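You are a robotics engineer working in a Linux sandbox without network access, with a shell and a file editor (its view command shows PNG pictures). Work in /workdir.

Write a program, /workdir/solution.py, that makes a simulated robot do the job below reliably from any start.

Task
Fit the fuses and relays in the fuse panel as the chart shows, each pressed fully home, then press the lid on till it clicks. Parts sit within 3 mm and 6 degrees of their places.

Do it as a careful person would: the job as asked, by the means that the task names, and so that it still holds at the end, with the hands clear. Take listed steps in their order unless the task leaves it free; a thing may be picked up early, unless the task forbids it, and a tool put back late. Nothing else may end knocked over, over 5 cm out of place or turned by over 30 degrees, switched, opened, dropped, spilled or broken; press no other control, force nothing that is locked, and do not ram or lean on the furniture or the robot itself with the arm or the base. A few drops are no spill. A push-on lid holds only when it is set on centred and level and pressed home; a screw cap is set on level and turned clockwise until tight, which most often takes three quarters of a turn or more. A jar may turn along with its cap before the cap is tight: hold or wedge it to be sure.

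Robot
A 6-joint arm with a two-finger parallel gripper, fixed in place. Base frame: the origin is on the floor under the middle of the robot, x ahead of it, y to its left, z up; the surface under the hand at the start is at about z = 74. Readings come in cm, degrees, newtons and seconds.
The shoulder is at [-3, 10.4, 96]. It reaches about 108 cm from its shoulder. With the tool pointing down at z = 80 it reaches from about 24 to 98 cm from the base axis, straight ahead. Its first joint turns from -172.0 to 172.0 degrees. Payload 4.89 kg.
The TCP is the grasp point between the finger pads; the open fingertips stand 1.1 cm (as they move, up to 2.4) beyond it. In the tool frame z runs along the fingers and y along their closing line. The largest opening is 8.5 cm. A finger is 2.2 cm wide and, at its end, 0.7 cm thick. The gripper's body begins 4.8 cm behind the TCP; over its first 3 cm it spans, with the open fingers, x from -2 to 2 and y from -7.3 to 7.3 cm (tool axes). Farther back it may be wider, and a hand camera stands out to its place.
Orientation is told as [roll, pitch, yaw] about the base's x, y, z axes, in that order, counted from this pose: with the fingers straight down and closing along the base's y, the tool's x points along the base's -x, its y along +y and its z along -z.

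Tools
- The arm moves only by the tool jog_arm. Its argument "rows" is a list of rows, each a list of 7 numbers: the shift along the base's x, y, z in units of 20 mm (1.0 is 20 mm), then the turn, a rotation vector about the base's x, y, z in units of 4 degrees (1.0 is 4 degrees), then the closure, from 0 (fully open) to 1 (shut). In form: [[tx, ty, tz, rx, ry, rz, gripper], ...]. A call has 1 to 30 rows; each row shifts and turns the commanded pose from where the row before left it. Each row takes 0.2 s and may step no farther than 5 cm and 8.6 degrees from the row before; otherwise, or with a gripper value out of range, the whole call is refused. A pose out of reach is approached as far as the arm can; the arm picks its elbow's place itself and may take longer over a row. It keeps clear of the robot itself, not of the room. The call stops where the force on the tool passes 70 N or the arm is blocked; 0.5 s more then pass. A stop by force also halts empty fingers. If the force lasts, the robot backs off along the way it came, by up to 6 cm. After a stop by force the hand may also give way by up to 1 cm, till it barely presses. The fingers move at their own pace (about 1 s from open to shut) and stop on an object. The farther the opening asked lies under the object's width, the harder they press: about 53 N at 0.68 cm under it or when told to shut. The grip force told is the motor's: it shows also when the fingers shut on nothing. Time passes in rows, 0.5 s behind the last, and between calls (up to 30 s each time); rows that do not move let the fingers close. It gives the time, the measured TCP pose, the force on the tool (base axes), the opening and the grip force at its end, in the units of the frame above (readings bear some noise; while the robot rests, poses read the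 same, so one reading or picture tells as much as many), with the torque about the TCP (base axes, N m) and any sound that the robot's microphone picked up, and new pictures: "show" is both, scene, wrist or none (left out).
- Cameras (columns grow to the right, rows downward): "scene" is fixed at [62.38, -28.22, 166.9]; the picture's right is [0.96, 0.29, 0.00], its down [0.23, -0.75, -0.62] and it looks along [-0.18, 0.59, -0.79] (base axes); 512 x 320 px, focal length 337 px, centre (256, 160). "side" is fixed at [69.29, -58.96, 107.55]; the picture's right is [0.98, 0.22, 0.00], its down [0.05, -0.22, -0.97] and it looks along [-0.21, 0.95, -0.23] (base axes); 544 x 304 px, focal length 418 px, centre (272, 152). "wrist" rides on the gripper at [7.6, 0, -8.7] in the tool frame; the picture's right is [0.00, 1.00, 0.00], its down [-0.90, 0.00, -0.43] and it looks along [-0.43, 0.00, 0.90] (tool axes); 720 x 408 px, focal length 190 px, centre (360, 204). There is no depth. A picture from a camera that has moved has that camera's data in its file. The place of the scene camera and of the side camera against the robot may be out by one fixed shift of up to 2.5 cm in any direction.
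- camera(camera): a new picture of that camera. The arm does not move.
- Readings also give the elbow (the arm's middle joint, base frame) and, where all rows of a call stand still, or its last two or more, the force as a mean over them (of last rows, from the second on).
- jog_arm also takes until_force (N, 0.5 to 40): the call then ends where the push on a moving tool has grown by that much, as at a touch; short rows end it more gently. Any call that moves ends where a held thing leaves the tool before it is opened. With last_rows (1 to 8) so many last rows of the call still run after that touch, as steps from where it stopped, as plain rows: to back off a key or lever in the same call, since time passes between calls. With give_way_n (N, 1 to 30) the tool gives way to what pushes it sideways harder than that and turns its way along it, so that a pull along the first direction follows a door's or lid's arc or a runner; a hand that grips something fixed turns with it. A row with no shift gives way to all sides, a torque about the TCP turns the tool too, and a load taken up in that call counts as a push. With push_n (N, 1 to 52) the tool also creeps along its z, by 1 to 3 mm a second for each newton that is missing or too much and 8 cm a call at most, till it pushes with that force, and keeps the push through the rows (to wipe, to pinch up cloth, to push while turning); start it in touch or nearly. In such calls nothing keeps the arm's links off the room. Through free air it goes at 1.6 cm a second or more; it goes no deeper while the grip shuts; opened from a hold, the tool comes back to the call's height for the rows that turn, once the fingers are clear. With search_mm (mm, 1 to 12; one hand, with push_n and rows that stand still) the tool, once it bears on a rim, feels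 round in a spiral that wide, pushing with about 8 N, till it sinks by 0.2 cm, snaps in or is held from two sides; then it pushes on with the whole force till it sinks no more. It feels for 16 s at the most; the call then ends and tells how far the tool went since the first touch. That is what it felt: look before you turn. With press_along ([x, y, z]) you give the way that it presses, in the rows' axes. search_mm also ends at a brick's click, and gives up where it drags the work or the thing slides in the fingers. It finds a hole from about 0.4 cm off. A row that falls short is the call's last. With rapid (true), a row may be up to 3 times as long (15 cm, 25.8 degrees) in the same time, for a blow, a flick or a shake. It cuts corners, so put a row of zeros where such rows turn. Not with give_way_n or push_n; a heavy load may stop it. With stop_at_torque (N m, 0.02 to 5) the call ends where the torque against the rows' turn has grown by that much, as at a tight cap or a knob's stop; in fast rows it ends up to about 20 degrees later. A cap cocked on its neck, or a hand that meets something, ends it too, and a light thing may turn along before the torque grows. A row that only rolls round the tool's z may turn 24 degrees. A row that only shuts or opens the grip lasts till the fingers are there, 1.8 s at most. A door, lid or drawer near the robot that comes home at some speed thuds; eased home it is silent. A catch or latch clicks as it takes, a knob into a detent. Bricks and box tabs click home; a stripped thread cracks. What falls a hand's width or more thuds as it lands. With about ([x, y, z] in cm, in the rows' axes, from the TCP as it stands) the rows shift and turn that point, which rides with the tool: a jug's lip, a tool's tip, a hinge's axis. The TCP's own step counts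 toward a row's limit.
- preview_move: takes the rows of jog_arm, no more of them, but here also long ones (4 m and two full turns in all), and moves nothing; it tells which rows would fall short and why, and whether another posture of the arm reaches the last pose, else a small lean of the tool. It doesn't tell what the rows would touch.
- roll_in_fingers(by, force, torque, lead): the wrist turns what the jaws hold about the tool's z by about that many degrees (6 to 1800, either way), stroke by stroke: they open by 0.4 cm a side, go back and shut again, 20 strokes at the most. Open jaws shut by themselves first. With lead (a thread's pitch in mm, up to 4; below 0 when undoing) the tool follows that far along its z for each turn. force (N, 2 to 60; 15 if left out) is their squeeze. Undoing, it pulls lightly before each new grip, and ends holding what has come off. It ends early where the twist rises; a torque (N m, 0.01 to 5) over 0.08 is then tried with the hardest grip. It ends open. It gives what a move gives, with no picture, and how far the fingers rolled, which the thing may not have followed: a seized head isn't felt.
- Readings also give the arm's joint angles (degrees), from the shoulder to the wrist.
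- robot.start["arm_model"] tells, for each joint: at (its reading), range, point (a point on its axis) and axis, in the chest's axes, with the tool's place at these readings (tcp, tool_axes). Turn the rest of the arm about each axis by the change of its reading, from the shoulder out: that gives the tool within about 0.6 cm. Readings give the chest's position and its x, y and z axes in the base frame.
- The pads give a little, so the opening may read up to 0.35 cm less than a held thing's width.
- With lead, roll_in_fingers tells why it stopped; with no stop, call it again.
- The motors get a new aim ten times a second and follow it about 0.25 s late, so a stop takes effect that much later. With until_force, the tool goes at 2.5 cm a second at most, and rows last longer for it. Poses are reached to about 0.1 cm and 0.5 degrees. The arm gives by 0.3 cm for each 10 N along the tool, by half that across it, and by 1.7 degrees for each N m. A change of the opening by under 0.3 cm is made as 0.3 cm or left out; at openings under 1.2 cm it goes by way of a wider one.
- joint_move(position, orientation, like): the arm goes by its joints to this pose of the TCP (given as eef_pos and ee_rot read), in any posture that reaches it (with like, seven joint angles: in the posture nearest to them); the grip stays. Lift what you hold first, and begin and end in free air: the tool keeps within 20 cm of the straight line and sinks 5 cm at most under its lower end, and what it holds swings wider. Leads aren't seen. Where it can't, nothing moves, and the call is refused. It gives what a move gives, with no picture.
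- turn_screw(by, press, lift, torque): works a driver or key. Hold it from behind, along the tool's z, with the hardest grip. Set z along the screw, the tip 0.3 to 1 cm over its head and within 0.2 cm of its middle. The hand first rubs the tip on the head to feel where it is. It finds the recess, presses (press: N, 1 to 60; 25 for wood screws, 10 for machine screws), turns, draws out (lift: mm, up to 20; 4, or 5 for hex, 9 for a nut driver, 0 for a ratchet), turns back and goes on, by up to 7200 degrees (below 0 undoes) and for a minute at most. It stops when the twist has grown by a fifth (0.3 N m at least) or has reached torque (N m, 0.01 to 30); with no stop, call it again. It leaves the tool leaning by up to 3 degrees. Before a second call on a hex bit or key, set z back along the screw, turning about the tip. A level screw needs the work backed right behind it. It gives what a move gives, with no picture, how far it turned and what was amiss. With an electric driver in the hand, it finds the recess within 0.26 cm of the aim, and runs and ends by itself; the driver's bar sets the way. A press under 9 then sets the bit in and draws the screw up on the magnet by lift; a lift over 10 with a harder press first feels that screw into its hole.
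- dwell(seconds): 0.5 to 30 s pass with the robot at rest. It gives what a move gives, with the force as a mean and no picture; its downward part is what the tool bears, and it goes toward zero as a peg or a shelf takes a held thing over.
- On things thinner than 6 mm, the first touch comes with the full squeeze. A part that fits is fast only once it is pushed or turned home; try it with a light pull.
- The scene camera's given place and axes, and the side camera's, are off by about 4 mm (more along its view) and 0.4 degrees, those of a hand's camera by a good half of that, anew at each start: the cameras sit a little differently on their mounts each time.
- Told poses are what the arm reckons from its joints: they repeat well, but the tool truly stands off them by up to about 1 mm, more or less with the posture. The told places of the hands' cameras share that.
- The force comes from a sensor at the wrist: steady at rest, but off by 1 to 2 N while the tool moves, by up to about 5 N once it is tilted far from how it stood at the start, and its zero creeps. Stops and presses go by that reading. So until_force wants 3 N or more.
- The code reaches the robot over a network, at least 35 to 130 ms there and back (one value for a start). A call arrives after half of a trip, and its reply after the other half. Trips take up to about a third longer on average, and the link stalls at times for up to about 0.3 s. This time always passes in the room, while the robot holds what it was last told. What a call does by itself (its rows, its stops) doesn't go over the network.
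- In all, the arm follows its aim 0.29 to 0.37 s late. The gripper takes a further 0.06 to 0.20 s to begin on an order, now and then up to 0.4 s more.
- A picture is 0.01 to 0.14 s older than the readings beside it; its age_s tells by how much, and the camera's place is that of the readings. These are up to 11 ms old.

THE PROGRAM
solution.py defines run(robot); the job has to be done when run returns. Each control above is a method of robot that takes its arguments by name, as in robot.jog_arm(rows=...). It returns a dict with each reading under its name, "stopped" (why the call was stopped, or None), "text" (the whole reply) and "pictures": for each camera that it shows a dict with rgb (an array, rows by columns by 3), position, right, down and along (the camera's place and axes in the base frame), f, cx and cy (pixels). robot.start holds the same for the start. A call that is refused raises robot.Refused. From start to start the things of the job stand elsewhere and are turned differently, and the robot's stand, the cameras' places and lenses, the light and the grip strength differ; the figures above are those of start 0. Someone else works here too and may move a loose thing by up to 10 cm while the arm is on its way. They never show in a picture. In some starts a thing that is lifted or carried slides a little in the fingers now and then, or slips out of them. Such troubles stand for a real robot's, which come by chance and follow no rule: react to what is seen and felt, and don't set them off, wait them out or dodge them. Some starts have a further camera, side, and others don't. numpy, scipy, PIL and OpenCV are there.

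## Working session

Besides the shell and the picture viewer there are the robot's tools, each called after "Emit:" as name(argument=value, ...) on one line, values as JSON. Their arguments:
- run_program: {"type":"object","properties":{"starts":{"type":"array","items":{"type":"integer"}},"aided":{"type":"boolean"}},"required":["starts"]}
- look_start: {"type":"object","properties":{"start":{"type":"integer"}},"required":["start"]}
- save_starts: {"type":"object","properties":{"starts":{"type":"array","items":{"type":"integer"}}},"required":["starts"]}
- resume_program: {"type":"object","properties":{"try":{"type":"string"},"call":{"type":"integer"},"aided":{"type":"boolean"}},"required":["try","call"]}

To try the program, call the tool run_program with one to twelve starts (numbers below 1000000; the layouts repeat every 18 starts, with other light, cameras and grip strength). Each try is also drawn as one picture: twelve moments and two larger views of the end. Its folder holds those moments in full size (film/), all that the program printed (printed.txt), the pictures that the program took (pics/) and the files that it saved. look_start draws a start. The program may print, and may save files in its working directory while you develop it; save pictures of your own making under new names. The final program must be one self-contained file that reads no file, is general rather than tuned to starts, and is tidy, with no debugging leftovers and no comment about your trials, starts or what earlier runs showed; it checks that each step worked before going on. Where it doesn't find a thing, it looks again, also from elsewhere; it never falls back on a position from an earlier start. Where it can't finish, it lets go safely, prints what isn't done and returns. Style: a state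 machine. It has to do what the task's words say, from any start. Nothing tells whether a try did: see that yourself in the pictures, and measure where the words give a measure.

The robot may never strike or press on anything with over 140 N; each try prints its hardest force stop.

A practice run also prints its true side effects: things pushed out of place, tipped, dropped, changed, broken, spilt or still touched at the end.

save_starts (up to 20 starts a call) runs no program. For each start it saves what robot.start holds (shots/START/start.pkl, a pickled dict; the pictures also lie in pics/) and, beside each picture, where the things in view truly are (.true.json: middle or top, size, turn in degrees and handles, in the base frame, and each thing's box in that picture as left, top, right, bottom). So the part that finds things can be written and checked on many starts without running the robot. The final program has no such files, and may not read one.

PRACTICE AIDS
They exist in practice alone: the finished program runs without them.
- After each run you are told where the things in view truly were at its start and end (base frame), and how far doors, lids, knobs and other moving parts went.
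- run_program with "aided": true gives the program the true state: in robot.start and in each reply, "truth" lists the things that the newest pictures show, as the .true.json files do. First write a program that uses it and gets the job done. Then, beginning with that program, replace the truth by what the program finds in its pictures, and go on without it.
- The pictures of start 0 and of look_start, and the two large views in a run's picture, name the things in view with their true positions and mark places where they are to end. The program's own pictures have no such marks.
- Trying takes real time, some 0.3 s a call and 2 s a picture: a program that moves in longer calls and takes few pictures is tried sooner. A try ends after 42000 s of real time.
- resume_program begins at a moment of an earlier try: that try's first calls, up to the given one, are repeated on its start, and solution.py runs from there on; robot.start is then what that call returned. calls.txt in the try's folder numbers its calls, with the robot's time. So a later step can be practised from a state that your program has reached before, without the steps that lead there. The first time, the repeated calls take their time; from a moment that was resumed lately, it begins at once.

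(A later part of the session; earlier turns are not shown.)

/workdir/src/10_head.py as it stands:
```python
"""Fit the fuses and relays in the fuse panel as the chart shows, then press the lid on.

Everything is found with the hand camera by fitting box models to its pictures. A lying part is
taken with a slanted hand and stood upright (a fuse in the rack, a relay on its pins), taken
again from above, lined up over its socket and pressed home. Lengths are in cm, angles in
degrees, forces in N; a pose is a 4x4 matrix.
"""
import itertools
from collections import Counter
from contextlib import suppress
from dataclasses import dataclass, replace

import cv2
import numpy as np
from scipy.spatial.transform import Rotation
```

```bash
cd /workdir && ls src dev && wc -l src/*.py && cat build.sh dev/opt.py && cat src/70_job.py
```

```text
dev:
base.py
data.py
ed.py
ex1.py
ex2.py
ex3.py
ex4.py
g_chart.py
g_panel.py
g_parts.py
g_parts2.py
g_rest.py
geo.py
lib.py
opt.py
panel.pkl
rough.pkl
scenes.pkl
st.py
sum.py
t_cal.py
t_find.py
t_hand.py
t_lid.py
t_parts.py
t_plan.py
t_survey.py
tail_log.py
tail_run.py
tr.sh
tri.py
truth.py
up.py
v1.py
v10.py
v11.py
v12.py
v13.py
v14.py
v15.py
v16.py
v17.py
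v18.py
v2.py
v3.py
v4.py
v5.py
v6.py
v7.py
v8.py
v9.py

src:
10_head.py
20_geometry.py
30_models.py
40_vision.py
45_finding.py
47_parts.py
50_arm.py
55_scene.py
60_looking.py
65_planning.py
70_job.py
    16 src/10_head.py
   161 src/20_geometry.py
   140 src/30_models.py
   285 src/40_vision.py
   117 src/45_finding.py
   197 src/47_parts.py
   201 src/50_arm.py
    81 src/55_scene.py
    30 src/60_looking.py
   222 src/65_planning.py
   646 src/70_job.py
  2096 total
#!/bin/bash
# ./build.sh [dev tails...]
cd /workdir; (for f in src/*.py "$@"; do cat $f; [ $f != src/10_head.py ] && echo; done) | cat -s > /tmp/s.py
python3 - <<'P'
import re
s=open('/tmp/s.py').read()
s=re.sub(r'\n+(?=(def |class |@dataclass|# -----.*\n# \w))',lambda m:'\n\n\n',s)
s=re.sub(r'(@dataclass[^\n]*)\n+',r'\1\n',s)
out=[];lines=s.split('\n');top=''
for i,l in enumerate(lines):
    if l and not l[0].isspace() and not l.startswith((')',']')):
        if top.startswith(('def ','class ')) and out[-1]=='' and out[-2]!='': out.append('')
        top=l
    out.append(l)
open('/workdir/solution.py','w').write('\n'.join(out).rstrip()+'\n')
P
python3 -m py_compile solution.py && wc -l solution.py
def STOP(job, robot): return robot.clock > 5000
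_let_go = Job.let_go
def let_go(job):
    if job.part.shape is LID and job.arm.clicked:
        arm = job.arm; arm.follow([], rest=3); z = arm.pose[2, 3]; f = arm.force; a = arm.aim
        t = arm.feel(shift(z=0.8) @ arm.aim, 0.06, 4); job.note('PULL', t, arm.pose[2, 3] - z, f, arm.force, arm.sounds); arm.move(a)
    _let_go(job)
Job.let_go = let_go

# ---------------------------------------------------------------------------------------------
# The job, as a state machine: each state does one step, checks it and names the next state
# ---------------------------------------------------------------------------------------------

SQUEEZE = 0.7
ALMOST_HOME = 0.2


class Stuck(Exception):
    """The job cannot go on."""


class Job:
    def __init__(self, robot):
        self.arm, self.scene = Arm(robot), Scene()
        self.counts = Counter()
        self.views = []
        self.part = self.grasp = self.taken_at = None
        self.part_views = []
        self.calibrated = self.lid_on = False
        self.trouble = None

    # Steps that several states share

    def count(self, what, limit):
        """How often this has come up before; too often ends the job."""
        self.counts[what] += 1
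        if self.counts[what] > limit:
            raise Stuck(what)
        return self.counts[what] - 1

    @property
    def front(self):
        """The hand's yaw at which the camera is toward the panel's front."""
        return bearing(self.scene.panel[:3, 1])

    @property
    def held_pose(self):
        return self.arm.pose @ inverse(self.grasp.tool)

    def travel(self, goal, opening=None):
        self.arm.travel(goal, self.scene.obstacles(self.grasp and self.part), self.scene.table, opening)

    def look_at(self, target, distance, yaw, pitch=0.0):
        """A picture of the target, taken with the open hand turned by yaw from the front."""
        return look_from(self.arm, self.scene, viewpoints(self.arm, self.scene, target, distance, self.front + yaw, pitch))

    def free_place(self, grasp, places):
        return free_place(self.arm, self.scene, self.part, grasp, places)

    def hold(self, grasp):
        self.grasp = grasp
        self.arm.load = self.part.shape.solid.at(inverse(grasp.tool)) if grasp else Boxes()

    def gripping(self, grasp):
        return -0.45 < self.arm.gap - grasp.width < 0.35

    def close_on(self, grasp):
        """From above the part: go down, grip it and lift it. False if the fingers did not get it."""
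        arm, part = self.arm, self.part
        goal, back = part.pose @ grasp.tool, -grasp.way_in(part.pose)
        part.moves += 1
        arm.move(shift(*1.6 * back) @ goal, 1.0)
        touched = arm.feel(goal, 0.15, 4)
        if (arm.pose - goal)[:3, 3] @ back < 0.35:
            if touched:
                arm.move(shift(*0.2 * back) @ arm.aim)
            arm.grip(grasp.width - SQUEEZE)
            if self.gripping(grasp):
                self.hold(grasp.squared(inverse(part.pose) @ arm.pose))
                if self.lift(back):
                    return True
                self.hold(None)
            arm.grip(min(max(grasp.opening, arm.gap + RELEASE), FULL_GAP))
        arm.move(shift(*APPROACH * back) @ arm.aim, 1.0)
        part.setbacks += 1
        return False

    def lift(self, back):
        """Draw the gripped part clear of where it lies. False if it catches on something."""
        arm, part = self.arm, self.part
        on_panel = part.middle[2] - self.scene.table > DECK + 1
        out = np.zeros(3) if on_panel else way_out(self.scene, part)
        if out.any() and arm.feel(shift(*out + 0.05 * Z) @ arm.aim, 0.3, 8):
            return False
        self.taken_at = arm.pose
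        return not arm.feel(shift(*2 * back) @ arm.aim, 0.4, 40 if on_panel else 8)

    def measure_hold(self, view):
        """Measure where the part sits in the fingers. False if the picture does not show that."""
        part, grasp = self.part, self.grasp
        if not self.gripping(grasp):
            raise Blocked("the fingers lost their hold")
        guess = view.tool @ inverse(grasp.tool)
        if part.shape is LID:
            fit = fit_edges(LID, guess, [view], (0.3, 0.1, 0.3, 1, 3, 1), axes=view.tool[:3, :3], reaches=(10, 5, 3))
            T, sure = fit.pose, fit.support()
        else:
            T, sure = fit_held(part.shape, part.colour, guess, view)
        self.note("hold", (inverse(view.tool) @ (T - guess) @ np.r_[part.shape.middle, 1])[:3], rotation_between(guess, T) @ view.tool[:3, :3], sure, self.arm.gap)
        if sure > 0.4:
            self.hold(replace(grasp, tool=inverse(T) @ view.tool))
        return sure > 0.4

    def line_up(self, T, fixture, at, height):
        """Hold the part this high over a pose on a fixture; gives that pose as the picture shows it."""
        self.travel(shift(z=height) @ T @ self.grasp.tool)
        view = self.arm.picture()
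        if not self.measure_hold(view):
            return None
        screens = self.scene.loose_things(self.part) + self.part.shape.solid.at(self.held_pose)
        fit = fit_edges(fixture, at, [view], (0.15, 0.15, 0.1, 0.1, 0.1, 0.3), screens, reaches=(3,))
        self.note("line up", (inverse(at) @ (fit.pose @ inverse(at) @ T - T))[:3, 3], fit.support())
        return fit.pose @ inverse(at) @ T if fit.support() > 0.4 else T

    def height_over(self, T):
        return (self.held_pose - T)[2, 3]

    def let_go(self):
        arm = self.arm
        self.part.pose = self.held_pose
        arm.grip(min(self.grasp.width + RELEASE, FULL_GAP))
        self.hold(None)
        arm.rise(APPROACH)

    def press_on(self, top):
        """Press with the shut fingertips on a point; gives how much higher than that it stays."""
        arm, scene = self.arm, self.scene
        obstacles = scene.obstacles(self.part)
        for yaw, lean in itertools.product((0, 180, 90, -90), (0, -10, -20)):
            T = tool_pose(top + 1.1 * np.sin(np.radians(-lean)) * Z, 0, lean, self.front + yaw) @ shift(z=-tip_length(SHUT))
            if arm.room(T, hand_boxes(SHUT), obstacles) > 0.05:
                arm.travel(shift(z=2.5) @ T, scene.obstacles(), scene.table, SHUT)
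                arm.sounds = ""
                if arm.feel(shift(z=-0.6) @ T, 0.15, 5):
                    arm.follow([], rest=6, push_n=52, press_along=[0, 0, -1])
                height = (arm.pose - T)[2, 3]
                self.note("pressed", height, arm.force, arm.sounds)
                arm.rise(APPROACH + 2, 0.7)
                return height
        raise Blocked("no room to press")

    # Getting to know the scene

    def overview(self):
        """Find the panel, the chart and the lid from high above."""
        arm, scene = self.arm, self.scene
        stations = ((46, -14, (-10, 25, 60)), (58, -5, (45, 5, -35)), (36, 0, (-60, 15, 85)))
        radius, pitch, headings = stations[self.count("the panel and its chart were not found", len(stations))]
        foot = arm.kinematics.base * (1, 1, 0) + scene.table * Z
        views = []
        for heading in sorted(headings, key=lambda h: abs(h - bearing(arm.pose[:3, 3] - foot))):
            place = foot + apply(turn(Z, heading), (radius, 0, 34))
            arm.travel(tool_pose(place, 0, pitch, heading), Boxes(), scene.table + 19)
            views.append(arm.picture())
        panel = find_panel(views, foot + apply(turn(Z, np.mean(headings)), (62, 0, 0)))
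        chart = find_chart(views, panel.pose)
        if min(panel.support(), chart.support()) < 0.5:
            return self.overview
        scene.panel, scene.chart, self.views = panel.pose, chart.pose, views
        self.place_lid(views, apply(scene.panel, (-20, 5, 0)), 40)
        return self.calibrate

    def place_lid(self, views, middle, reach):
        """Find the lid on the table in these views. True if it is clearly there."""
        scene = self.scene
        fit = find_lid(views, middle * (1, 1, 0) + scene.table * Z, reach, scene.fixtures())
        self.note("lid", fit.support(), apply(inverse(scene.panel), fit.pose[:3, 3]))
        if fit.support() > 0.5:
            scene.lid = scene.lid or Part(LID, "black", fit.pose)
            scene.lid.pose = fit.pose
        return fit.support() > 0.5

    def track_lid(self, view):
        """Keep up with the lid, where this view shows the place at which it was."""
        scene = self.scene
        if scene.lid and view.shows(apply(scene.lid.pose, LID.points), scene.fixtures()).mean() > 0.5:
            fit = fit_edges(LID, scene.lid.pose, [view], (0.3, 0.3, 0.1, 0.05, 0.05, 1), scene.fixtures(), reaches=(3,))
            if fit.support() < 0.4:
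                self.note("lid moved?", fit.support())
                self.place_lid([view], scene.lid.middle, 12)

    def calibrate(self):
        """Look at the panel from all round, to place it and the hand camera exactly."""
        scene = self.scene
        looks = ((8, 90, -25), (4, 130, 0), (8, 0, 10), (0, 0, -25), (8, -90, -25), (-4, -90, 0), (-4, -150, 0))
        views = [self.look_at(apply(scene.panel, (x, 0, 4)), 19, yaw, pitch) for x, yaw, pitch in looks]
        panel = calibrate(self.arm.lens, views, scene.panel, 1.0)
        if fit_edges(PANEL, panel, views, (0.01,) * 6, reaches=()).support() < 0.5:
            self.arm.lens.offset = np.eye(4)
            return self.overview
        scene.panel, scene.table, self.calibrated = panel, panel[2, 3], True
        self.views += views
        return self.read_chart

    def read_chart(self):
        scene = self.scene
        stations = ((0, 14, 30, 0), (0, 18, 34, 0), (-8, 16, 28, 20), (8, 16, 28, -20))
        x, y, distance, yaw = stations[self.count("the chart could not be read", len(stations))]
        view = self.look_at(apply(scene.chart, (x, y, 0)), distance, yaw, -35)
        fit = fit_edges(CHART, scene.chart, [view], (1, 1, 0.2, 0.3, 0.3, 3), reaches=(10, 5, 3))
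        if fit.support() > 0.5:
            scene.chart = fit.pose
            scene.wanted = [old or new for old, new in zip(scene.wanted, read_chart(view, scene.chart))]
        return self.survey if all(scene.wanted) else self.read_chart

    def survey(self):
        """Look over the table for the parts that are still lacking, from new places each time."""
        scene = self.scene
        again = self.count("not all parts were found", 6)
        back, front = (np.linspace(-36, 34, 4), np.linspace(34, -36, 4)) if not again else (np.linspace(-48, 42, 5), np.linspace(42, -48, 5))
        stations = [(x, 11 - 4 * (again % 3)) for x in back] + [(x, -17 - 3 * (again % 2)) for x in front]
        self.arm.opening = FULL_GAP
        views = self.views + [self.look_at(apply(scene.panel, (x, y, 0)), 28, (0, 30, -30)[again % 3], 5) for x, y in stations]
        self.views = []
        self.place_lid(views[-len(stations):], scene.lid.middle if scene.lid else scene.panel[:3, 3], 12 if scene.lid else 50)
        levels = (0, RACK_TOP, SOCKET_TOP, LID_TOP) if again else (0,)
        found = [(Part(shape, colour, T), sure) for shape in COLOURS for colour in COLOURS[shape] if scene.lacking(colour)
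                 for T, sure in find_parts(shape, colour, views, scene.panel[:3, 3], 70, levels, scene.things(),
                                           scene.lacking(colour) + again) if sure > 0.3]

        def doubt(part, sure):
            mistakes = sum(other.colour == part.colour and np.linalg.norm(other.middle - part.middle) < 3
                           for other in scene.mistaken)
            return 0.2 * mistakes + np.linalg.norm(part.middle - scene.panel[:3, 3]) / 200 - sure

        for part, sure in sorted(found, key=lambda pair: doubt(*pair)):
            if scene.lacking(part.colour) and scene.is_new(part.middle):
                scene.parts.append(part)
                self.note("found", part.name, sure, apply(inverse(scene.panel), part.middle)[:2].round()) if sure < 0.6 or again else 0
        return self.choose

    # Fitting the fuses and relays

    def choose(self):
        """Pick the next part: those beside the panel first, while the panel is still low."""
        scene = self.scene
        if not scene.open_sockets():
            return self.check_panel
        for part in [part for part in scene.parts if part.setbacks > 2 and not part.seen]:
            scene.forget(part)
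        loose = [part for part in scene.parts if part.socket is None]
        hopeful = [part for part in loose if part.setbacks < 12 and part.moves < 18]
        if len(loose) < len(scene.open_sockets()) and all(part.setbacks > 2 for part in hopeful):
            if not hopeful or self.counts["not all parts were found"] < 3:
                return self.survey
        if not hopeful:
            raise Stuck("some parts could not be fitted")
        self.part = min(hopeful, key=lambda part: (part.setbacks // 3, part is not self.part,
                                                   PANEL.solid.at(scene.panel).distance(part.middle)[0]))
        return self.inspect

    def refit(self, views):
        """Fit the part anew in these views. True if it is clearly there, in the last of them too."""
        part, screens = self.part, self.scene.things(self.part)
        T, sure = fit_part(part.shape, part.colour, views, part.middle, self.scene.table, screens, part.pose)
        latest = fit_edges(part.shape, T, views[-1:], (0.1, 0.1, 0.1, 1, 1, 1), screens, reaches=())
< truncated lines 362-430 >
..._views[-2:] + [arm.picture()]):
                part.setbacks += 1
                return self.choose
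        self.note("grasp", purpose.__name__, grasp.axis, grasp.opening, grasp.merit, angle_between((part.pose @ grasp.tool)[:3, 2], -Z))
        return purpose if self.close_on(grasp) else self.choose

    def drag(self):
        """No grasp fits the part where it lies: slide it to a handier place with the fingertips."""
        arm, part = self.arm, self.part
        touch, stroke = next(drags(part, arm, self.scene), (None, None))
        if touch is None:
            part.setbacks += 2
            return self.choose
        self.note("drag", stroke, angle_between(touch[:3, 2], -Z))
        self.travel(shift(z=APPROACH) @ touch, SHUT)
        arm.move(shift(z=1.4) @ touch, 1.0)
        if arm.feel(shift(z=-0.4) @ touch, 0.15, 4):
            arm.follow(line(arm.aim, shift(*stroke) @ arm.aim, 0.5), push_n=8, press_along=[0, 0, -1])
            part.pose = shift(*(arm.pose - touch)[:2, 3]) @ part.pose
        arm.aim = arm.pose
        arm.rise(APPROACH)
        return self.choose

    def set_down(self, places):
        """Put the part on the table at the first of these places that is free."""
        arm, scene = self.arm, self.scene
        T = self.free_place(self.grasp, places)
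        if T is None:
            return self.put_back
        self.travel(shift(z=3) @ T @ self.grasp.tool)
        self.measure_hold(arm.picture())
        goal = T @ self.grasp.tool
        arm.move(shift(z=1.5) @ goal, 1.0)
        if arm.feel(shift(z=-0.2) @ goal, 0.13, 3):
            if self.height_over(T) > 0.6:
                scene.bumps += Boxes.of(block(*T[:2, 3], 2, 2, scene.table, scene.table + 0.5))
                raise Blocked("the place is not free")
            arm.rise(0.1)
        self.let_go()
        return self.choose

    def lay(self):
        """Lay the part in the open, where it can be taken in a better way."""
        return self.set_down(lying_places(self.arm, self.scene, self.part))

    def stand(self):
        """Stand the part on its pins, so that it can be taken from above."""
        arm, scene, part = self.arm, self.scene, self.part
        places = standing_places(arm, scene, part)
        if part.shape is RELAY:
            return self.set_down(places)
        for width in (0.4, 0.7):
            T = self.free_place(self.grasp, places)
            if T is not None:
                T = self.line_up(T, FUSE_RACK, scene.panel @ RACKS_ON_PANEL[FUSE_RACK], 2.2)
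            if T is None:
                break
            arm.move(shift(z=1.5) @ T @ self.grasp.tool, 0.5)
            if not arm.feel(shift(z=-1.0) @ T @ self.grasp.tool, 0.13, 3):
                break
            if self.height_over(T) > 0.1:
                self.note("rack touch", (inverse(scene.panel) @ (self.held_pose - T))[:3, 3])
                arm.seek(9, width)
            self.note("rack", (inverse(scene.panel) @ (self.held_pose - T))[:3, 3], arm.force)
            if self.height_over(T) < 0.4 and self.gripping(self.grasp):
                arm.rise(0.15)
                self.let_go()
                return self.choose
            arm.rise(2)
        part.setbacks += 1
        return self.lay

    def insert(self):
        """Feel the part's pins into its socket and push it home."""
        arm, scene, part = self.arm, self.scene, self.part
        pins = part.shape.pin_length
        for width in (0.3, 0.5):
            T = self.free_place(self.grasp, socket_places(scene, part))
            if T is not None:
                T = self.line_up(T, PANEL, scene.panel, pins + 1.5)
            if T is None:
                break
            arm.move(shift(z=pins + 0.7) @ T @ self.grasp.tool, 0.5)
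            arm.sounds = ""
            arm.feel(shift(z=pins - 0.3) @ T @ self.grasp.tool, 0.12, 4)
            self.note("touch", (inverse(scene.panel) @ (self.held_pose - T))[:3, 3])
            self.mark()
            arm.seek(25, width)
            self.note("sought", (inverse(scene.panel) @ (self.held_pose - T))[:3, 3], arm.force, arm.sounds)
            if not self.gripping(self.grasp):
                raise Blocked("the fingers lost their hold")
            if arm.clicked or self.height_over(T) < pins - 0.3:
                arm.feel(shift(z=-2.2) @ arm.aim, 0.14, 28 if arm.clicked else 38)
                self.note("pushed", (inverse(scene.panel) @ (self.held_pose - T))[:3, 3], arm.force, arm.sounds)
                self.let_go()
                part.socket = scene.socket_at(T)
                return self.confirm
            arm.rise(2)
        part.setbacks += 1
        return self.stand

    def seat_error(self, part, views):
        """How high a part stands over its seat in these views (None if it is not upright in its socket)."""
        scene, seat = self.scene, self.scene.seat(part.socket)
        panel = fit_edges(PANEL, scene.panel, views, (0.15, 0.15, 0.1, 0.1, 0.1, 0.3), scene.loose_things(), reaches=(3,))
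        seat = panel.pose @ inverse(scene.panel) @ seat
        screens = scene.things(part)
        fits = [fit_edges(part.shape, shift(z=up) @ seat, views, (0.05, 0.05, 0.2, 1, 1, 1), screens, reaches=(3,))
                for up in (0, 0.45, 0.9)]
        sure, height = max((sureness(part.shape, part.colour, fit, views, screens), (fit.pose - seat)[2, 3]) for fit in fits)
        self.note("seated", part.name, sure, height)
        return height if sure > 0.4 else None

    def confirm(self):
        """See that the part stands in its socket, and press on it unless it was heard to go home."""
        arm, scene, part = self.arm, self.scene, self.part
        seat, clicked = scene.seat(part.socket), arm.clicked
        part.pose = seat
        arm.opening = FULL_GAP
        height = self.seat_error(part, [self.look_at(part.middle, 15, 0, -15)])
        if height is None:
            height = self.seat_error(part, [self.look_at(part.middle, 15, yaw, -15) for yaw in (-50, 50)])
        if height is not None and clicked and height < 2 * ALMOST_HOME:
            return self.choose
        for _ in range(3):
            if height is not None:
                height = self.press_on(apply(seat, part.shape.size * Z))
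                if arm.clicked or abs(height) < ALMOST_HOME:
                    return self.choose
        part.socket = None
        part.setbacks += 1
        return self.choose

    def check_panel(self):
        """See that every part is still down in its socket before the lid hides them."""
        scene = self.scene
        self.count("the parts do not stay in their sockets", 6)
        self.arm.opening = FULL_GAP
        views = [self.look_at(apply(scene.panel, (x, 0, SOCKET_TOP)), 17, yaw, -12) for x, yaw in ((6, 25), (-6, -25))]
        for part in scene.parts:
            height = self.seat_error(part, views)
            if (height is None or height > 1.5 * ALMOST_HOME) and not self.counts[part]:
                self.counts[part] += 1
                self.part, self.arm.sounds = part, ""
                return self.confirm
        return self.find_lid

    # The lid

    def find_lid(self):
        """Look at the lid where it was last seen, then farther afield."""
        scene = self.scene
        again = self.count("the lid could not be found or fitted", 10)
        self.arm.opening = FULL_GAP
        places = [scene.lid.middle] if scene.lid else []
        for place in places + list(apply(scene.panel, level_points((-32, 0, 32), (12, -16), 0))):
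            views = [self.look_at(place, 27, yaw + 15 * (again % 3), -10) for yaw in (-45, 30)]
            found = False
            if scene.lid:
                fit = fit_edges(LID, scene.lid.pose, views, (1, 1, 1, 5, 5, 5), scene.fixtures(), reaches=(10, 5, 3))
                self.note("lid refit", fit.support())
                if fit.support() > 0.6:
                    scene.lid.pose, found = fit.pose, True
            if found or self.place_lid(views, place, 22):
                scene.lid.pose = lid_facing(scene.lid.pose, views)
                self.part, self.part_views = scene.lid, views
                return self.take_lid
        return self.find_lid

    def take_lid(self):
        """Hover over the lid, look once more, then grip its rib."""
        arm, scene, lid = self.arm, self.scene, self.part
        obstacles = scene.obstacles(lid)
        for way, grasp in itertools.product((0, 180), lid_grasps()):
            seat = scene.panel @ shift(z=LID_SEAT) @ turn(Z, way)
            if has_room(arm, lid.pose, grasp, obstacles) and self.free_place(grasp, [seat]) is not None:
                break
        else:
            raise Stuck("the lid is out of reach")
        self.travel(shift(z=APPROACH) @ lid.pose @ grasp.tool, grasp.opening)
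        view = arm.picture()
        fit = fit_edges(LID, lid.pose, self.part_views + [view], (0.3, 0.3, 0.2, 0.5, 0.5, 1), scene.fixtures(), reaches=(5, 3))
        now = fit_edges(LID, fit.pose, [view], (0.1, 0.1, 0.1, 0.3, 0.3, 0.3), scene.fixtures(), reaches=(3,))
        self.note("lid hover", fit.support(), now.support(), (fit.pose - lid.pose)[:3, 3], grasp.axis, way, angle_between((lid.pose @ grasp.tool)[:3, 2], -Z))
        if now.support() < 0.4:
            return self.find_lid
        lid.pose = fit.pose
        return self.set_lid if self.close_on(grasp) else self.find_lid

    def set_lid(self):
        """Set the lid on the panel, centred and level, and push it down."""
        arm, scene = self.arm, self.scene
        step = DECK - LID_SEAT
        for width in (0.4, 0.7):
            T = self.free_place(self.grasp, [scene.panel @ shift(z=LID_SEAT) @ turn(Z, way) for way in (0, 180)])
            if T is None:
                break
            self.travel(shift(z=6.5) @ T @ self.grasp.tool)
            if not self.measure_hold(arm.picture()):
                break
            arm.move(shift(z=6.5) @ T @ self.grasp.tool, 1.0)
            arm.sounds = ""
            self.mark()
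            if not arm.feel(shift(z=step + 0.6) @ T @ self.grasp.tool, 0.4, 5):
                arm.feel(shift(z=-0.5) @ T @ self.grasp.tool, 0.12, 5)
            self.note("touch", (inverse(scene.panel) @ (self.held_pose - T))[:3, 3], arm.sounds)
            if step / 2 < self.height_over(T) < step + 0.4:
                arm.seek(20, width)
                self.note("sought", (inverse(scene.panel) @ (self.held_pose - T))[:3, 3], arm.force, arm.sounds)
            if self.height_over(T) < step - 0.15:
                if not arm.clicked:
                    arm.feel(shift(z=-2.2) @ arm.aim, 0.12, 40)
                self.note("pushed", (inverse(scene.panel) @ (self.held_pose - T))[:3, 3], arm.force, arm.sounds)
                self.let_go()
                return self.check_lid
            arm.rise(6)
        return self.put_back

    def check_lid(self):
        """See that the lid sits square on the panel, and press on it unless it was heard to click."""
        arm, scene, lid = self.arm, self.scene, self.part
        seat, clicked = scene.panel @ shift(z=LID_SEAT), arm.clicked
        arm.opening = FULL_GAP
        views = [self.look_at(lid.middle, 27, yaw, -20) for yaw in (-40, 40)]
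        fit = fit_edges(LID, lid.pose, views, (0.3, 0.3, 0.4, 2, 2, 2), reaches=(5, 3))
        lid.pose = fit.pose
        distance, angle = min((gap_between(seat @ turn(Z, way), fit.pose) for way in (0, 180)), key=lambda gap: gap[1])
        self.note("lid check", fit.support(), (inverse(seat) @ fit.pose)[:3, 3], angle, clicked)
        if fit.support() < 0.4 or distance > 1.0 or angle > 3:
            return self.find_lid
        for _ in range(3):
            if clicked:
                self.lid_on = True
                return self.finish
            height = self.press_on(apply(seat, RIB_TOP * Z))
            clicked = arm.clicked or abs(height) < ALMOST_HOME / 2
        return self.find_lid

    # When something goes wrong, and the end

    def recover(self):
        """After a move that was stopped or refused: see what the hand holds, get clear and go on."""
        arm, scene = self.arm, self.scene
        self.count("too many moves went wrong", 60)
        if self.grasp:
            arm.grip(arm.opening)
            if not self.gripping(self.grasp):
                return self.dropped
        if self.part:
            self.part.setbacks += 1
        arm.follow(line(arm.aim, shift(z=3) @ arm.aim, 1.0))
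        if self.grasp:
            return self.put_back
        if not self.calibrated:
            return self.overview
        if not all(scene.wanted):
            return self.read_chart
        return self.find_lid if self.part and self.part is scene.lid else self.choose

    def dropped(self):
        """The part has left the fingers: it should be somewhere below them."""
        part, T = self.part, self.held_pose
        part.pose = shift(z=self.scene.table - lowest(part.shape.solid.at(T))) @ T
        self.hold(None)
        self.arm.follow(line(self.arm.aim, shift(z=APPROACH) @ self.arm.aim, 1.0))
        return self.find_lid if part.shape is LID else self.search

    def put_back(self):
        """Put what the hand holds down where it was taken, or else straight below."""
        arm, goal = self.arm, self.taken_at
        self.part.setbacks += 1
        try:
            self.travel(shift(z=3) @ goal)
        except Blocked:
            goal = shift(z=self.scene.table - lowest(arm.load.at(arm.aim))) @ arm.aim
        arm.grip(arm.opening)
        if not self.gripping(self.grasp):
            return self.dropped
        if arm.feel(shift(z=-0.2) @ goal, 0.15, 4):
            arm.rise(0.1)
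        self.let_go()
        return self.find_lid if self.part.shape is LID else self.choose

    def finish(self):
        """Let go of anything still held, lift the hand clear and tell how the job stands."""
        arm, scene = self.arm, self.scene
        with suppress(Blocked, arm.robot.Refused):
            if self.grasp:
                self.put_back()
            arm.opening = FULL_GAP
            arm.rise(max(1, scene.table + 22 - arm.pose[2, 3]), 3.0)
        if self.lid_on:
            print("All fuses and relays are in their sockets and the lid is on.")
        else:
            empty = [f"{scene.wanted[k] or 'unread'} {NAMES[SOCKETS[k][0]]}" for k in scene.open_sockets()]
            print(f"Not finished: {self.trouble}. The lid is not on. Not fitted: {', '.join(empty) or 'nothing'}.")

    def step(self, state):
        """Run a state and give the next."""
        try:
            return state()
        except (Blocked, self.arm.robot.Refused) as trouble:
            self.note("blocked:", trouble)
            return self.recover
        except Stuck as trouble:
            self.trouble = trouble
            return self.finish

    def note(self, *things):
        pass

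    def mark(self):
        pass


def run(robot):
    job = Job(robot)
    state = job.overview
    while state:
        state = job.step(state)
```

```bash
cd /workdir && sed -n 258,340p src/70_job.py
```

```text
        latest = fit_edges(part.shape, T, views[-1:], (0.1, 0.1, 0.1, 1, 1, 1), screens, reaches=())
        now = sureness(part.shape, part.colour, latest, views[-1:], screens)
        self.note("refit", len(views), sure, now, apply(inverse(self.scene.panel) @ T, part.shape.middle), T[:3, 2] @ self.scene.panel[:3, :3])
        if sure < (0.48 if len(views) > 1 else 0.58) or now < 0.3:
            return False
        part.pose, part.seen, self.part_views = T, True, views
        return True

    def inspect(self):
        """Look at the part closely: from two sides, unless it is a fuse that shows clearly at once."""
        part, views = self.part, []
        self.arm.opening = FULL_GAP
        for yaw in (-40, 40):
            views.append(self.look_at(part.middle, 18, yaw + 25 * (part.setbacks % 3), -12))
            self.track_lid(views[-1])
            if (len(views) > 1 or part.shape is FUSE and not part.setbacks) and self.refit(views):
                return self.take
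        return self.search

    def search(self):
        """The part is not where it was: look for it round about."""
        scene, part = self.scene, self.part
        self.arm.opening = FULL_GAP
        part.setbacks += 1
        middle = part.middle * (1, 1, 0) + scene.table * Z
        views = [self.look_at(middle, 25, yaw + 20 * (part.setbacks % 3), -5) for yaw in (60, 0, -80)]
        self.track_lid(views[-1])
        for T, sure in find_parts(part.shape, part.colour, views, middle, 18, (0, RACK_TOP, SOCKET_TOP, LID_TOP),
                                  scene.things(part), 1):
            self.note("search", sure, apply(inverse(scene.panel) @ T, part.shape.middle))
            if sure > 0.45 and scene.is_new(apply(T, part.shape.middle), part) and part.setbacks < 8:
                part.pose = T
                return self.choose
        scene.forget(part)
        return self.choose

    def plans(self):
        """What may be done with the part, as (next state, grasp), the most useful first."""
        arm, scene, part = self.arm, self.scene, self.part
        if part.pose[2, 2] > 0.7:
            part.pose, clear = keyed(part.pose, self.part_views) if part.shape is RELAY else (part.pose, 1)
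            self.note("key", clear)
            if clear > 0.3:
                for grasp in grasps(part, arm, scene, (1,) if part.shape is FUSE else (0, 1), suits_fitting(part.shape)):
                    if self.free_place(grasp, socket_places(scene, part)) is not None:
                        yield self.insert, grasp
        places = standing_places(arm, scene, part)
        for grasp in grasps(part, arm, scene, (0,) if part.shape is FUSE else (0, 1), suits_standing(part.shape)):
            if self.free_place(grasp, places) is not None:
                yield self.stand, grasp
        places = list(lying_places(arm, scene, part))
        for skews in ((0,), (-28, -15, 15, 28)) + ((-40, 40),) * (part.setbacks > 2):
            for grasp in grasps(part, arm, scene, (0, 1, 2), lambda tool: 0, skews):
                if self.free_place(grasp.squared(grasp.tool), places) is not None:
                    yield self.lay, grasp

    def take(self):
        """Hover over the part, look once more, then grip it."""
        arm, part = self.arm, self.part
        for looks in range(4):
            purpose, grasp = next(self.plans(), (None, None))
            if grasp is None:
                part.setbacks += 1
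                return self.drag if len(self.part_views) > 1 else self.choose
            hover = shift(*-APPROACH * grasp.way_in(part.pose)) @ part.pose @ grasp.tool
            distance, angle = gap_between(arm.pose, hover)
            self.travel(hover, grasp.opening)
            if looks == 3 or (looks and distance < 1.5 and angle < 15):
                break
            if not self.refit(self.part_views[-2:] + [arm.picture()]):
                part.setbacks += 1
                return self.choose
        self.note("grasp", purpose.__name__, grasp.axis, grasp.opening, grasp.merit, angle_between((part.pose @ grasp.tool)[:3, 2], -Z))
        return purpose if self.close_on(grasp) else self.choose

    def drag(self):
        """No grasp fits the part where it lies: slide it to a handier place with the fingertips."""
        arm, part = self.arm, self.part
        touch, stroke = next(drags(part, arm, self.scene), (None, None))
        if touch is None:
            part.setbacks += 2
            return self.choose
        self.note("drag", stroke, angle_between(touch[:3, 2], -Z))
```

```bash
cd /workdir && cat src/65_planning.py src/60_looking.py src/55_scene.py
```

```text
# ---------------------------------------------------------------------------------------------
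# Planning grasps and places
# ---------------------------------------------------------------------------------------------

FINGER_ROOM = 0.1
APPROACH = 3.5
RELEASE = 0.8
SHUT = 0.01


@dataclass
class Grasp:
    """A way to hold a part, told in the part's frame.

    The pads close along one of its axes on a width, with middle halfway between them.
    """
    tool: np.ndarray
    axis: int
    middle: np.ndarray
    width: float
    opening: float
    merit: float = 0.0

    def way_in(self, T):
        """The direction from which the fingers come: downward, but along their pads."""
        closing = (T @ self.tool)[:3, 1]
        return unit(closing[2] * closing - Z)

    def squared(self, tool):
        """This grasp made from that tool pose, once the pads have squared and centred the part."""
        tool = align(tool[:3, 1], np.eye(3)[self.axis] * np.sign(tool[self.axis, 1]), self.middle) @ tool
        return replace(self, tool=tool @ shift(y=apply(inverse(tool), self.middle)[1]))


def pad_spans(shape, axis):
    """Where the pads close along this axis of a part: (width, points of the gripped face)."""
    low, high = np.array([-shape.size[0] / 2, -shape.size[1] / 2, 0]), shape.size * (0.5, 0.5, 1)
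    if axis == 2:
        low[2] = -shape.pin_length
    lines = [np.arange(a + 0.05, b, 0.1) if k != axis else [(a + b) / 2] for k, (a, b) in enumerate(zip(low, high))]
    return high[axis] - low[axis], np.array(list(itertools.product(*lines)))


def grasps(part, arm, scene, axes, suits, skews=(0,)):
    """Ways to take a part between opposite faces, the best first.

    suits(tool) rates a tool pose in the part's frame for what is to follow (None if it will not do).
    """
    obstacles, near = scene.obstacles(part), scene.things(part)
    near = near[[near[k:k + 1].distance(part.middle)[0] < 12 for k in range(len(near))]]
    found = []
    for axis, skew in itertools.product(axes, skews):
        width, face = pad_spans(part.shape, axis)
        closing = np.eye(3)[axis]
        T = shift(*part.middle) @ turn(Z, skew) @ shift(*-part.middle) @ part.pose
        for angle, side in itertools.product(range(0, 360, 10), (1, -1)):
            along = turn(closing, angle)[:3, :3] @ (-Z if axis != 2 else Y)
            frame = pose(np.transpose([cross(side * closing, along), side * closing, along]), face.mean(0))
            slant = angle_between(T[:3, :3] @ along, -Z)
            if slant > (25 if skew or axis == 2 else 62) or arm.kinematics.links(T @ frame @ shift(z=-tip_length(width))) is None:
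                continue
            spread = width + abs(np.sin(np.radians(skew))) * 2.5
            merit, tool, opening = place_pads(T, frame, apply(inverse(frame), face), spread, near, scene.table, suits)
            if tool is not None:
                merit -= (0.3 * (slant / 45) ** 2 + abs(skew) / 40 + 0.5 * (axis == 2)
                          + min(gap_between(arm.pose, T @ frame)[1], 30) / 150
                          + abs(arm.kinematics.spin(T @ frame)) / 600)
                found.append(Grasp(inverse(part.pose) @ T @ tool, axis, face.mean(0), width, opening, merit))
    for grasp in sorted(found, key=lambda grasp: -grasp.merit):
        if has_room(arm, part.pose, grasp, obstacles):
            yield grasp


def place_pads(T, frame, face, width, near, table, suits):
    """The best (merit, tool pose, opening) for fingers that point along the frame's z at this face."""
    best, down = (-np.inf, None, None), -(T @ frame)[2, 2]
    reach = np.ptp(face[:, 0]) / 2 + 0.3
    for spare, offset in itertools.product((1.2, 0.75, 0.5), np.arange(-1.8, 1.81, 0.2)):
        if abs(offset) > reach:
            continue
        fingers = finger_boxes(width + spare)
        level = frame @ shift(offset, 0, -tip_length(width))
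        deepest = (lowest((fingers + finger_boxes(width)).at(T @ level)) - table - FINGER_ROOM) / down
        under = face[abs(face[:, 0] - offset) < 1.1, 2]
        for depth in np.arange(min(deepest, face[:, 2].min() + 1.8), face[:, 2].min(), -0.12):
            area = 0.01 * np.count_nonzero(under < depth)
            merit = np.log(min(area, 3) + 1e-6) + 0.6 * spare - 0.05 * abs(offset)
            if area < 0.3 or merit < best[0]:
                break
            tool = level @ shift(z=depth)
            bonus = suits(tool)
            if bonus is not None and fingers.at(T @ tool).clearance(near, 0.3) > FINGER_ROOM:
                if merit + bonus > best[0]:
                    best = merit + bonus, tool, width + spare
                break
    return best


def drags(part, arm, scene):
    """Ways to slide a part to a handier place with the fingertips on it, as (tool pose, stroke), the best first."""
    things, obstacles = scene.things(part), scene.obstacles(part)
    solid, body = part.shape.solid.at(part.pose), hand_boxes(SHUT)
    top = np.r_[part.middle[:2], solid.corners()[..., 2].max()]
    outward, tight = bearing(top - arm.kinematics.base), min(0.1, solid.clearance(things) - 0.1)
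    shares = np.linspace(0, 1, 8)

    def handiness(stroke):
        radius = np.linalg.norm((top + stroke - arm.kinematics.base)[:2])
        return min(things.distance(top + stroke)[0], 7) - max(0, radius - 80) / 2 - np.linalg.norm(stroke) / 8

    def free(T, steps):
        return all(arm.room(shift(*step) @ T, body, obstacles) > 0.5 * FINGER_ROOM for step in steps)

    touches = [tool_pose(top, 0, -lean, outward + yaw) @ shift(-1.1 * (lean > 0), 0, -tip_length(SHUT)) @ turn(Z, flip)
               for lean in (0, 20, 32, 40, 48) for yaw in (0, 15, -15, 30, -30, 45, -45, 90) for flip in (180, 0)]
    touches = [T for T in touches if abs(arm.kinematics.spin(T)) < 160 and free(T, np.outer((-0.2, 1.5, APPROACH), Z))]
    strokes = [apply(turn(Z, heading), length * X) for heading in range(0, 360, 15) for length in (4, 8, 14)]
    for stroke in sorted(strokes, key=handiness, reverse=True):
        if handiness(stroke) > handiness(0 * X) - 1.5 and all(
                solid.at(shift(*share * stroke)).clearance(things) > tight for share in shares):
            yield from ((T, stroke) for T in touches if free(T, np.outer(shares, stroke)))


def lid_grasps():
    """Ways to take the lid by its rib, the most upright first."""
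    for lean, axis in sorted(itertools.product(range(-32, 33, 8), (1, 0)), key=lambda way: abs(way[0]) - 18 * way[1]):
        width, closing = RIB_SIZE[axis], np.eye(3)[axis]
        tips = shift(z=LID_TOP + 0.25 + 1.1 * abs(np.sin(np.radians(lean)))) @ turn(closing, lean)
        for y in (closing, -closing):
            tool = tips @ pose(np.transpose([cross(y, -Z), y, -Z])) @ shift(z=-tip_length(width))
            yield Grasp(tool, axis, RIB_TOP * Z, width, min(width + 2.5, FULL_GAP))


def has_room(arm, T, grasp, obstacles):
    """Whether the hand can come in to, or go down with, a part at this pose."""
    body, back = hand_boxes(grasp.opening), -grasp.way_in(T)
    return all(arm.room(shift(*way * back) @ T @ grasp.tool, body, obstacles) > 0.5 * FINGER_ROOM
               for way in (0, 0.8, 2, APPROACH, APPROACH + 2))


def free_place(arm, scene, part, grasp, places):
    """The first of these poses at which the hand can put the part down (None if there is none)."""
    obstacles = scene.obstacles(part)
    letting_go = replace(grasp, opening=grasp.width + RELEASE)
    for T in places:
        hand = T @ grasp.tool
        if (hand[2, 2] < -0.45 and abs(arm.kinematics.spin(hand)) < 160
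                and has_room(arm, shift(z=0.1) @ T, letting_go, obstacles)):
            return T


def way_out(scene, part):
    """The sidestep that frees a part from under the panel's terminals before it is lifted."""
    terminals = Boxes.of(*TERMINALS).at(scene.panel)
    for step in np.arange(0, 3.5, 0.4):
        out = step * scene.panel[:3, 1]
        if all(part.shape.solid.at(shift(*out + up * Z) @ part.pose).clearance(terminals) > 0.15 for up in (0.5, 1, 1.5)):
            return out
    return np.zeros(3)


def suits_standing(shape):
    """Rates grasps with which a part can be stood on its pins, the camera above it."""
    fingers = finger_boxes(shape.size[0])[[0, 1, 4, 5]]
    floor = -0.25 if shape is FUSE else 0.4 - shape.pin_length

    def rate(tool):
        slant = angle_between(tool[:3, 2], -Z)
        if slant < 58 and tool[2, 0] > -0.2 and lowest(fingers.at(tool)) > floor:
            return -0.3 * (slant / 45) ** 2
    return rate


def suits_fitting(shape):
    """Rates grasps from the head's end that leave the part free to go into its socket."""
    def rate(tool):
        if tool[2, 2] < -0.999 and tool[2, 3] - tip_length(abs(tool[:3, 1]) @ shape.size) > 0.7:
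            return -0.3 * np.hypot(*tool[:2, 3])
    return rate


def free_spots(arm, scene, part):
    """Places on the table in front of the panel, the roomiest and handiest first."""
    spots = apply(scene.panel, level_points(np.arange(-32, 33, 2.0), np.arange(-25, -11, 2.0), 0))
    room = scene.obstacles(part)[:-1].distance(spots + 0.5 * Z)
    radius = np.linalg.norm((spots - arm.kinematics.base)[:, :2], axis=1)
    away = np.linalg.norm(spots - part.middle, axis=1)
    merit = np.minimum(room, 7) - abs(radius - 62) / 8 - away / 25 - 3 * (away < 6) * (part.moves > 2)
    chosen = []
    for k in np.argsort(-merit):
        if room[k] > 3 and len(chosen) < 8 and all(np.linalg.norm(spots[k] - other) > 5 for other in chosen):
            chosen.append(spots[k])
    return chosen


def standing_places(arm, scene, part):
    """Poses in which a part stands on its pins: a fuse in the rack, a relay on the table."""
    if part.shape is RELAY:
        return [shift(*spot + RELAY.pin_length * Z) @ turn(Z, bearing(spot - arm.kinematics.base) + yaw) @ way
                for spot in free_spots(arm, scene, part) for yaw in (0, 30, -30) for way in RELAY.alike]
    slots = [scene.panel @ RACKS_ON_PANEL[FUSE_RACK] @ shift(x, y, RACK_TOP + 0.35) for x, y in RACK_SLOTS]
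    others = scene.loose_things(part)
    return [T @ way for T in np.roll(slots, -part.setbacks, axis=0) if others.distance(T[:3, 3])[0] > 2.5
            for way in FUSE.alike]


def lying_places(arm, scene, part):
    """Poses in which a part lies with its pins away from the robot and room for a slanted hand at its head."""
    obstacles, body = scene.obstacles(part), hand_boxes(part.shape.size[0] + 1.2)
    for spot, yaw in itertools.product(free_spots(arm, scene, part), (0, 35, -35, 70, -70)):
        heading = bearing(spot - arm.kinematics.base) + yaw
        if arm.room(tool_pose(spot + 1.4 * Z, 0, -45, heading) @ shift(z=-2.3), body, obstacles) > 0.1:
            for way in part.shape.alike:
                yield (shift(*spot + part.shape.size[1] / 2 * Z) @ turn(Z, heading - 90) @ turn(X, 90)
                       @ shift(*-part.shape.middle) @ way)


def socket_places(scene, part):
    """The seats that are open to a part; a fuse fits either way round."""
    ways = FUSE.alike if part.shape is FUSE else [np.eye(4)]
    return [scene.seat(socket) @ way for socket in scene.open_sockets(part.colour) for way in ways]

# ---------------------------------------------------------------------------------------------
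# Choosing where to look from
# ---------------------------------------------------------------------------------------------

SIGHT = turn(Y, -14)[:3, :3] @ Z
VIEW_CHANGES = sorted(itertools.product(range(-180, 180, 20), (0, 12, 24, 36, 48), (0, 3, 6, 10, 16)),
                      key=lambda change: abs(change[0]) / 30 + change[1] / 16 + change[2] / 4)


def viewpoints(arm, scene, target, distance, yaw, pitch=0.0):
    """Free poses from which the hand camera sees the target, those most like the wish first."""
    obstacles, body = scene.obstacles(), hand_boxes(arm.gap) + arm.load
    tipping = cross(unit((target - arm.kinematics.base) * (1, 1, 0)), Z)
    for more_yaw, lean, farther in VIEW_CHANGES:
        axes = (turn(tipping, lean) @ tool_pose(None, 0, pitch, yaw + more_yaw))[:3, :3]
        T = pose(axes, target - axes @ ((distance + farther) * SIGHT + arm.lens.mount[:3, 3]))
        if arm.room(T, body, obstacles) > 1.2:
            yield T


def look_from(arm, scene, poses):
    """A picture from the first of these poses that the arm gets to."""
    for T in itertools.islice(poses, 12):
        try:
            arm.travel(T, scene.obstacles(), scene.table)
            return arm.picture()
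        except Blocked:
            continue
    raise Blocked("no place to look from")

# ---------------------------------------------------------------------------------------------
# What is known of the scene
# ---------------------------------------------------------------------------------------------

TABLE_ABOUT = 74.0


@dataclass(eq=False)
class Part:
    """A loose thing: a fuse, a relay or the lid. It counts as seen once a close look has borne it out."""
    shape: Shape
    colour: str
    pose: np.ndarray
    seen: bool = False
    socket: int = None
    moves: int = 0
    setbacks: int = 0

    @property
    def name(self):
        return f"{self.colour} {NAMES[self.shape]}"

    @property
    def middle(self):
        return apply(self.pose, self.shape.middle)


class Scene:
    def __init__(self):
        self.table = TABLE_ABOUT
        self.panel = self.chart = self.lid = None
        self.parts, self.mistaken = [], []
        self.bumps = Boxes()
        self.wanted = [None] * len(SOCKETS)

    def seat(self, socket):
        """The pose of a part that is home in this socket."""
        _, x, y = SOCKETS[socket]
        return self.panel @ shift(x, y, SOCKET_FLOOR)

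    def socket_at(self, T):
        return min(range(len(SOCKETS)), key=lambda socket: gap_between(self.seat(socket), T)[0])

    def open_sockets(self, colour=None):
        filled = [part.socket for part in self.parts]
        return [k for k, wanted in enumerate(self.wanted) if k not in filled and colour in (None, wanted)]

    def lacking(self, colour):
        """How many parts of this colour are still to be found."""
        return self.wanted.count(colour) - sum(part.colour == colour for part in self.parts)

    def is_new(self, place, without=None):
        """Whether no known part lies at this place."""
        return all(np.linalg.norm(place - part.middle) > 1.2 for part in self.parts if part is not without)

    def forget(self, part):
        self.parts.remove(part)
        self.mistaken.append(part)

    def fixtures(self):
        boxes = PANEL.solid.at(self.panel)
        for rack, relative in RACKS_ON_PANEL.items():
            boxes += rack.solid.at(self.panel @ relative)
        if self.chart is not None:
            boxes += CHART.solid.at(self.chart, 0.8) + CHART_LEG.at(self.chart @ inverse(CHART_FACE), 0.8)
        return boxes

    def loose_things(self, without=None):
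        boxes = Boxes()
        for part in self.parts + [self.lid]:
            if part is not None and part is not without:
                boxes += part.shape.solid.at(part.pose, 0.3 if part is self.lid else 0.0)
        return boxes

    def things(self, without=None):
        """Everything that stands on the table, but for one part."""
        return self.fixtures() + self.loose_things(without)

    def obstacles(self, without=None):
        return self.things(without) + self.bumps + Boxes.of((-200, 200, -200, 200, self.table - 50, self.table))
```

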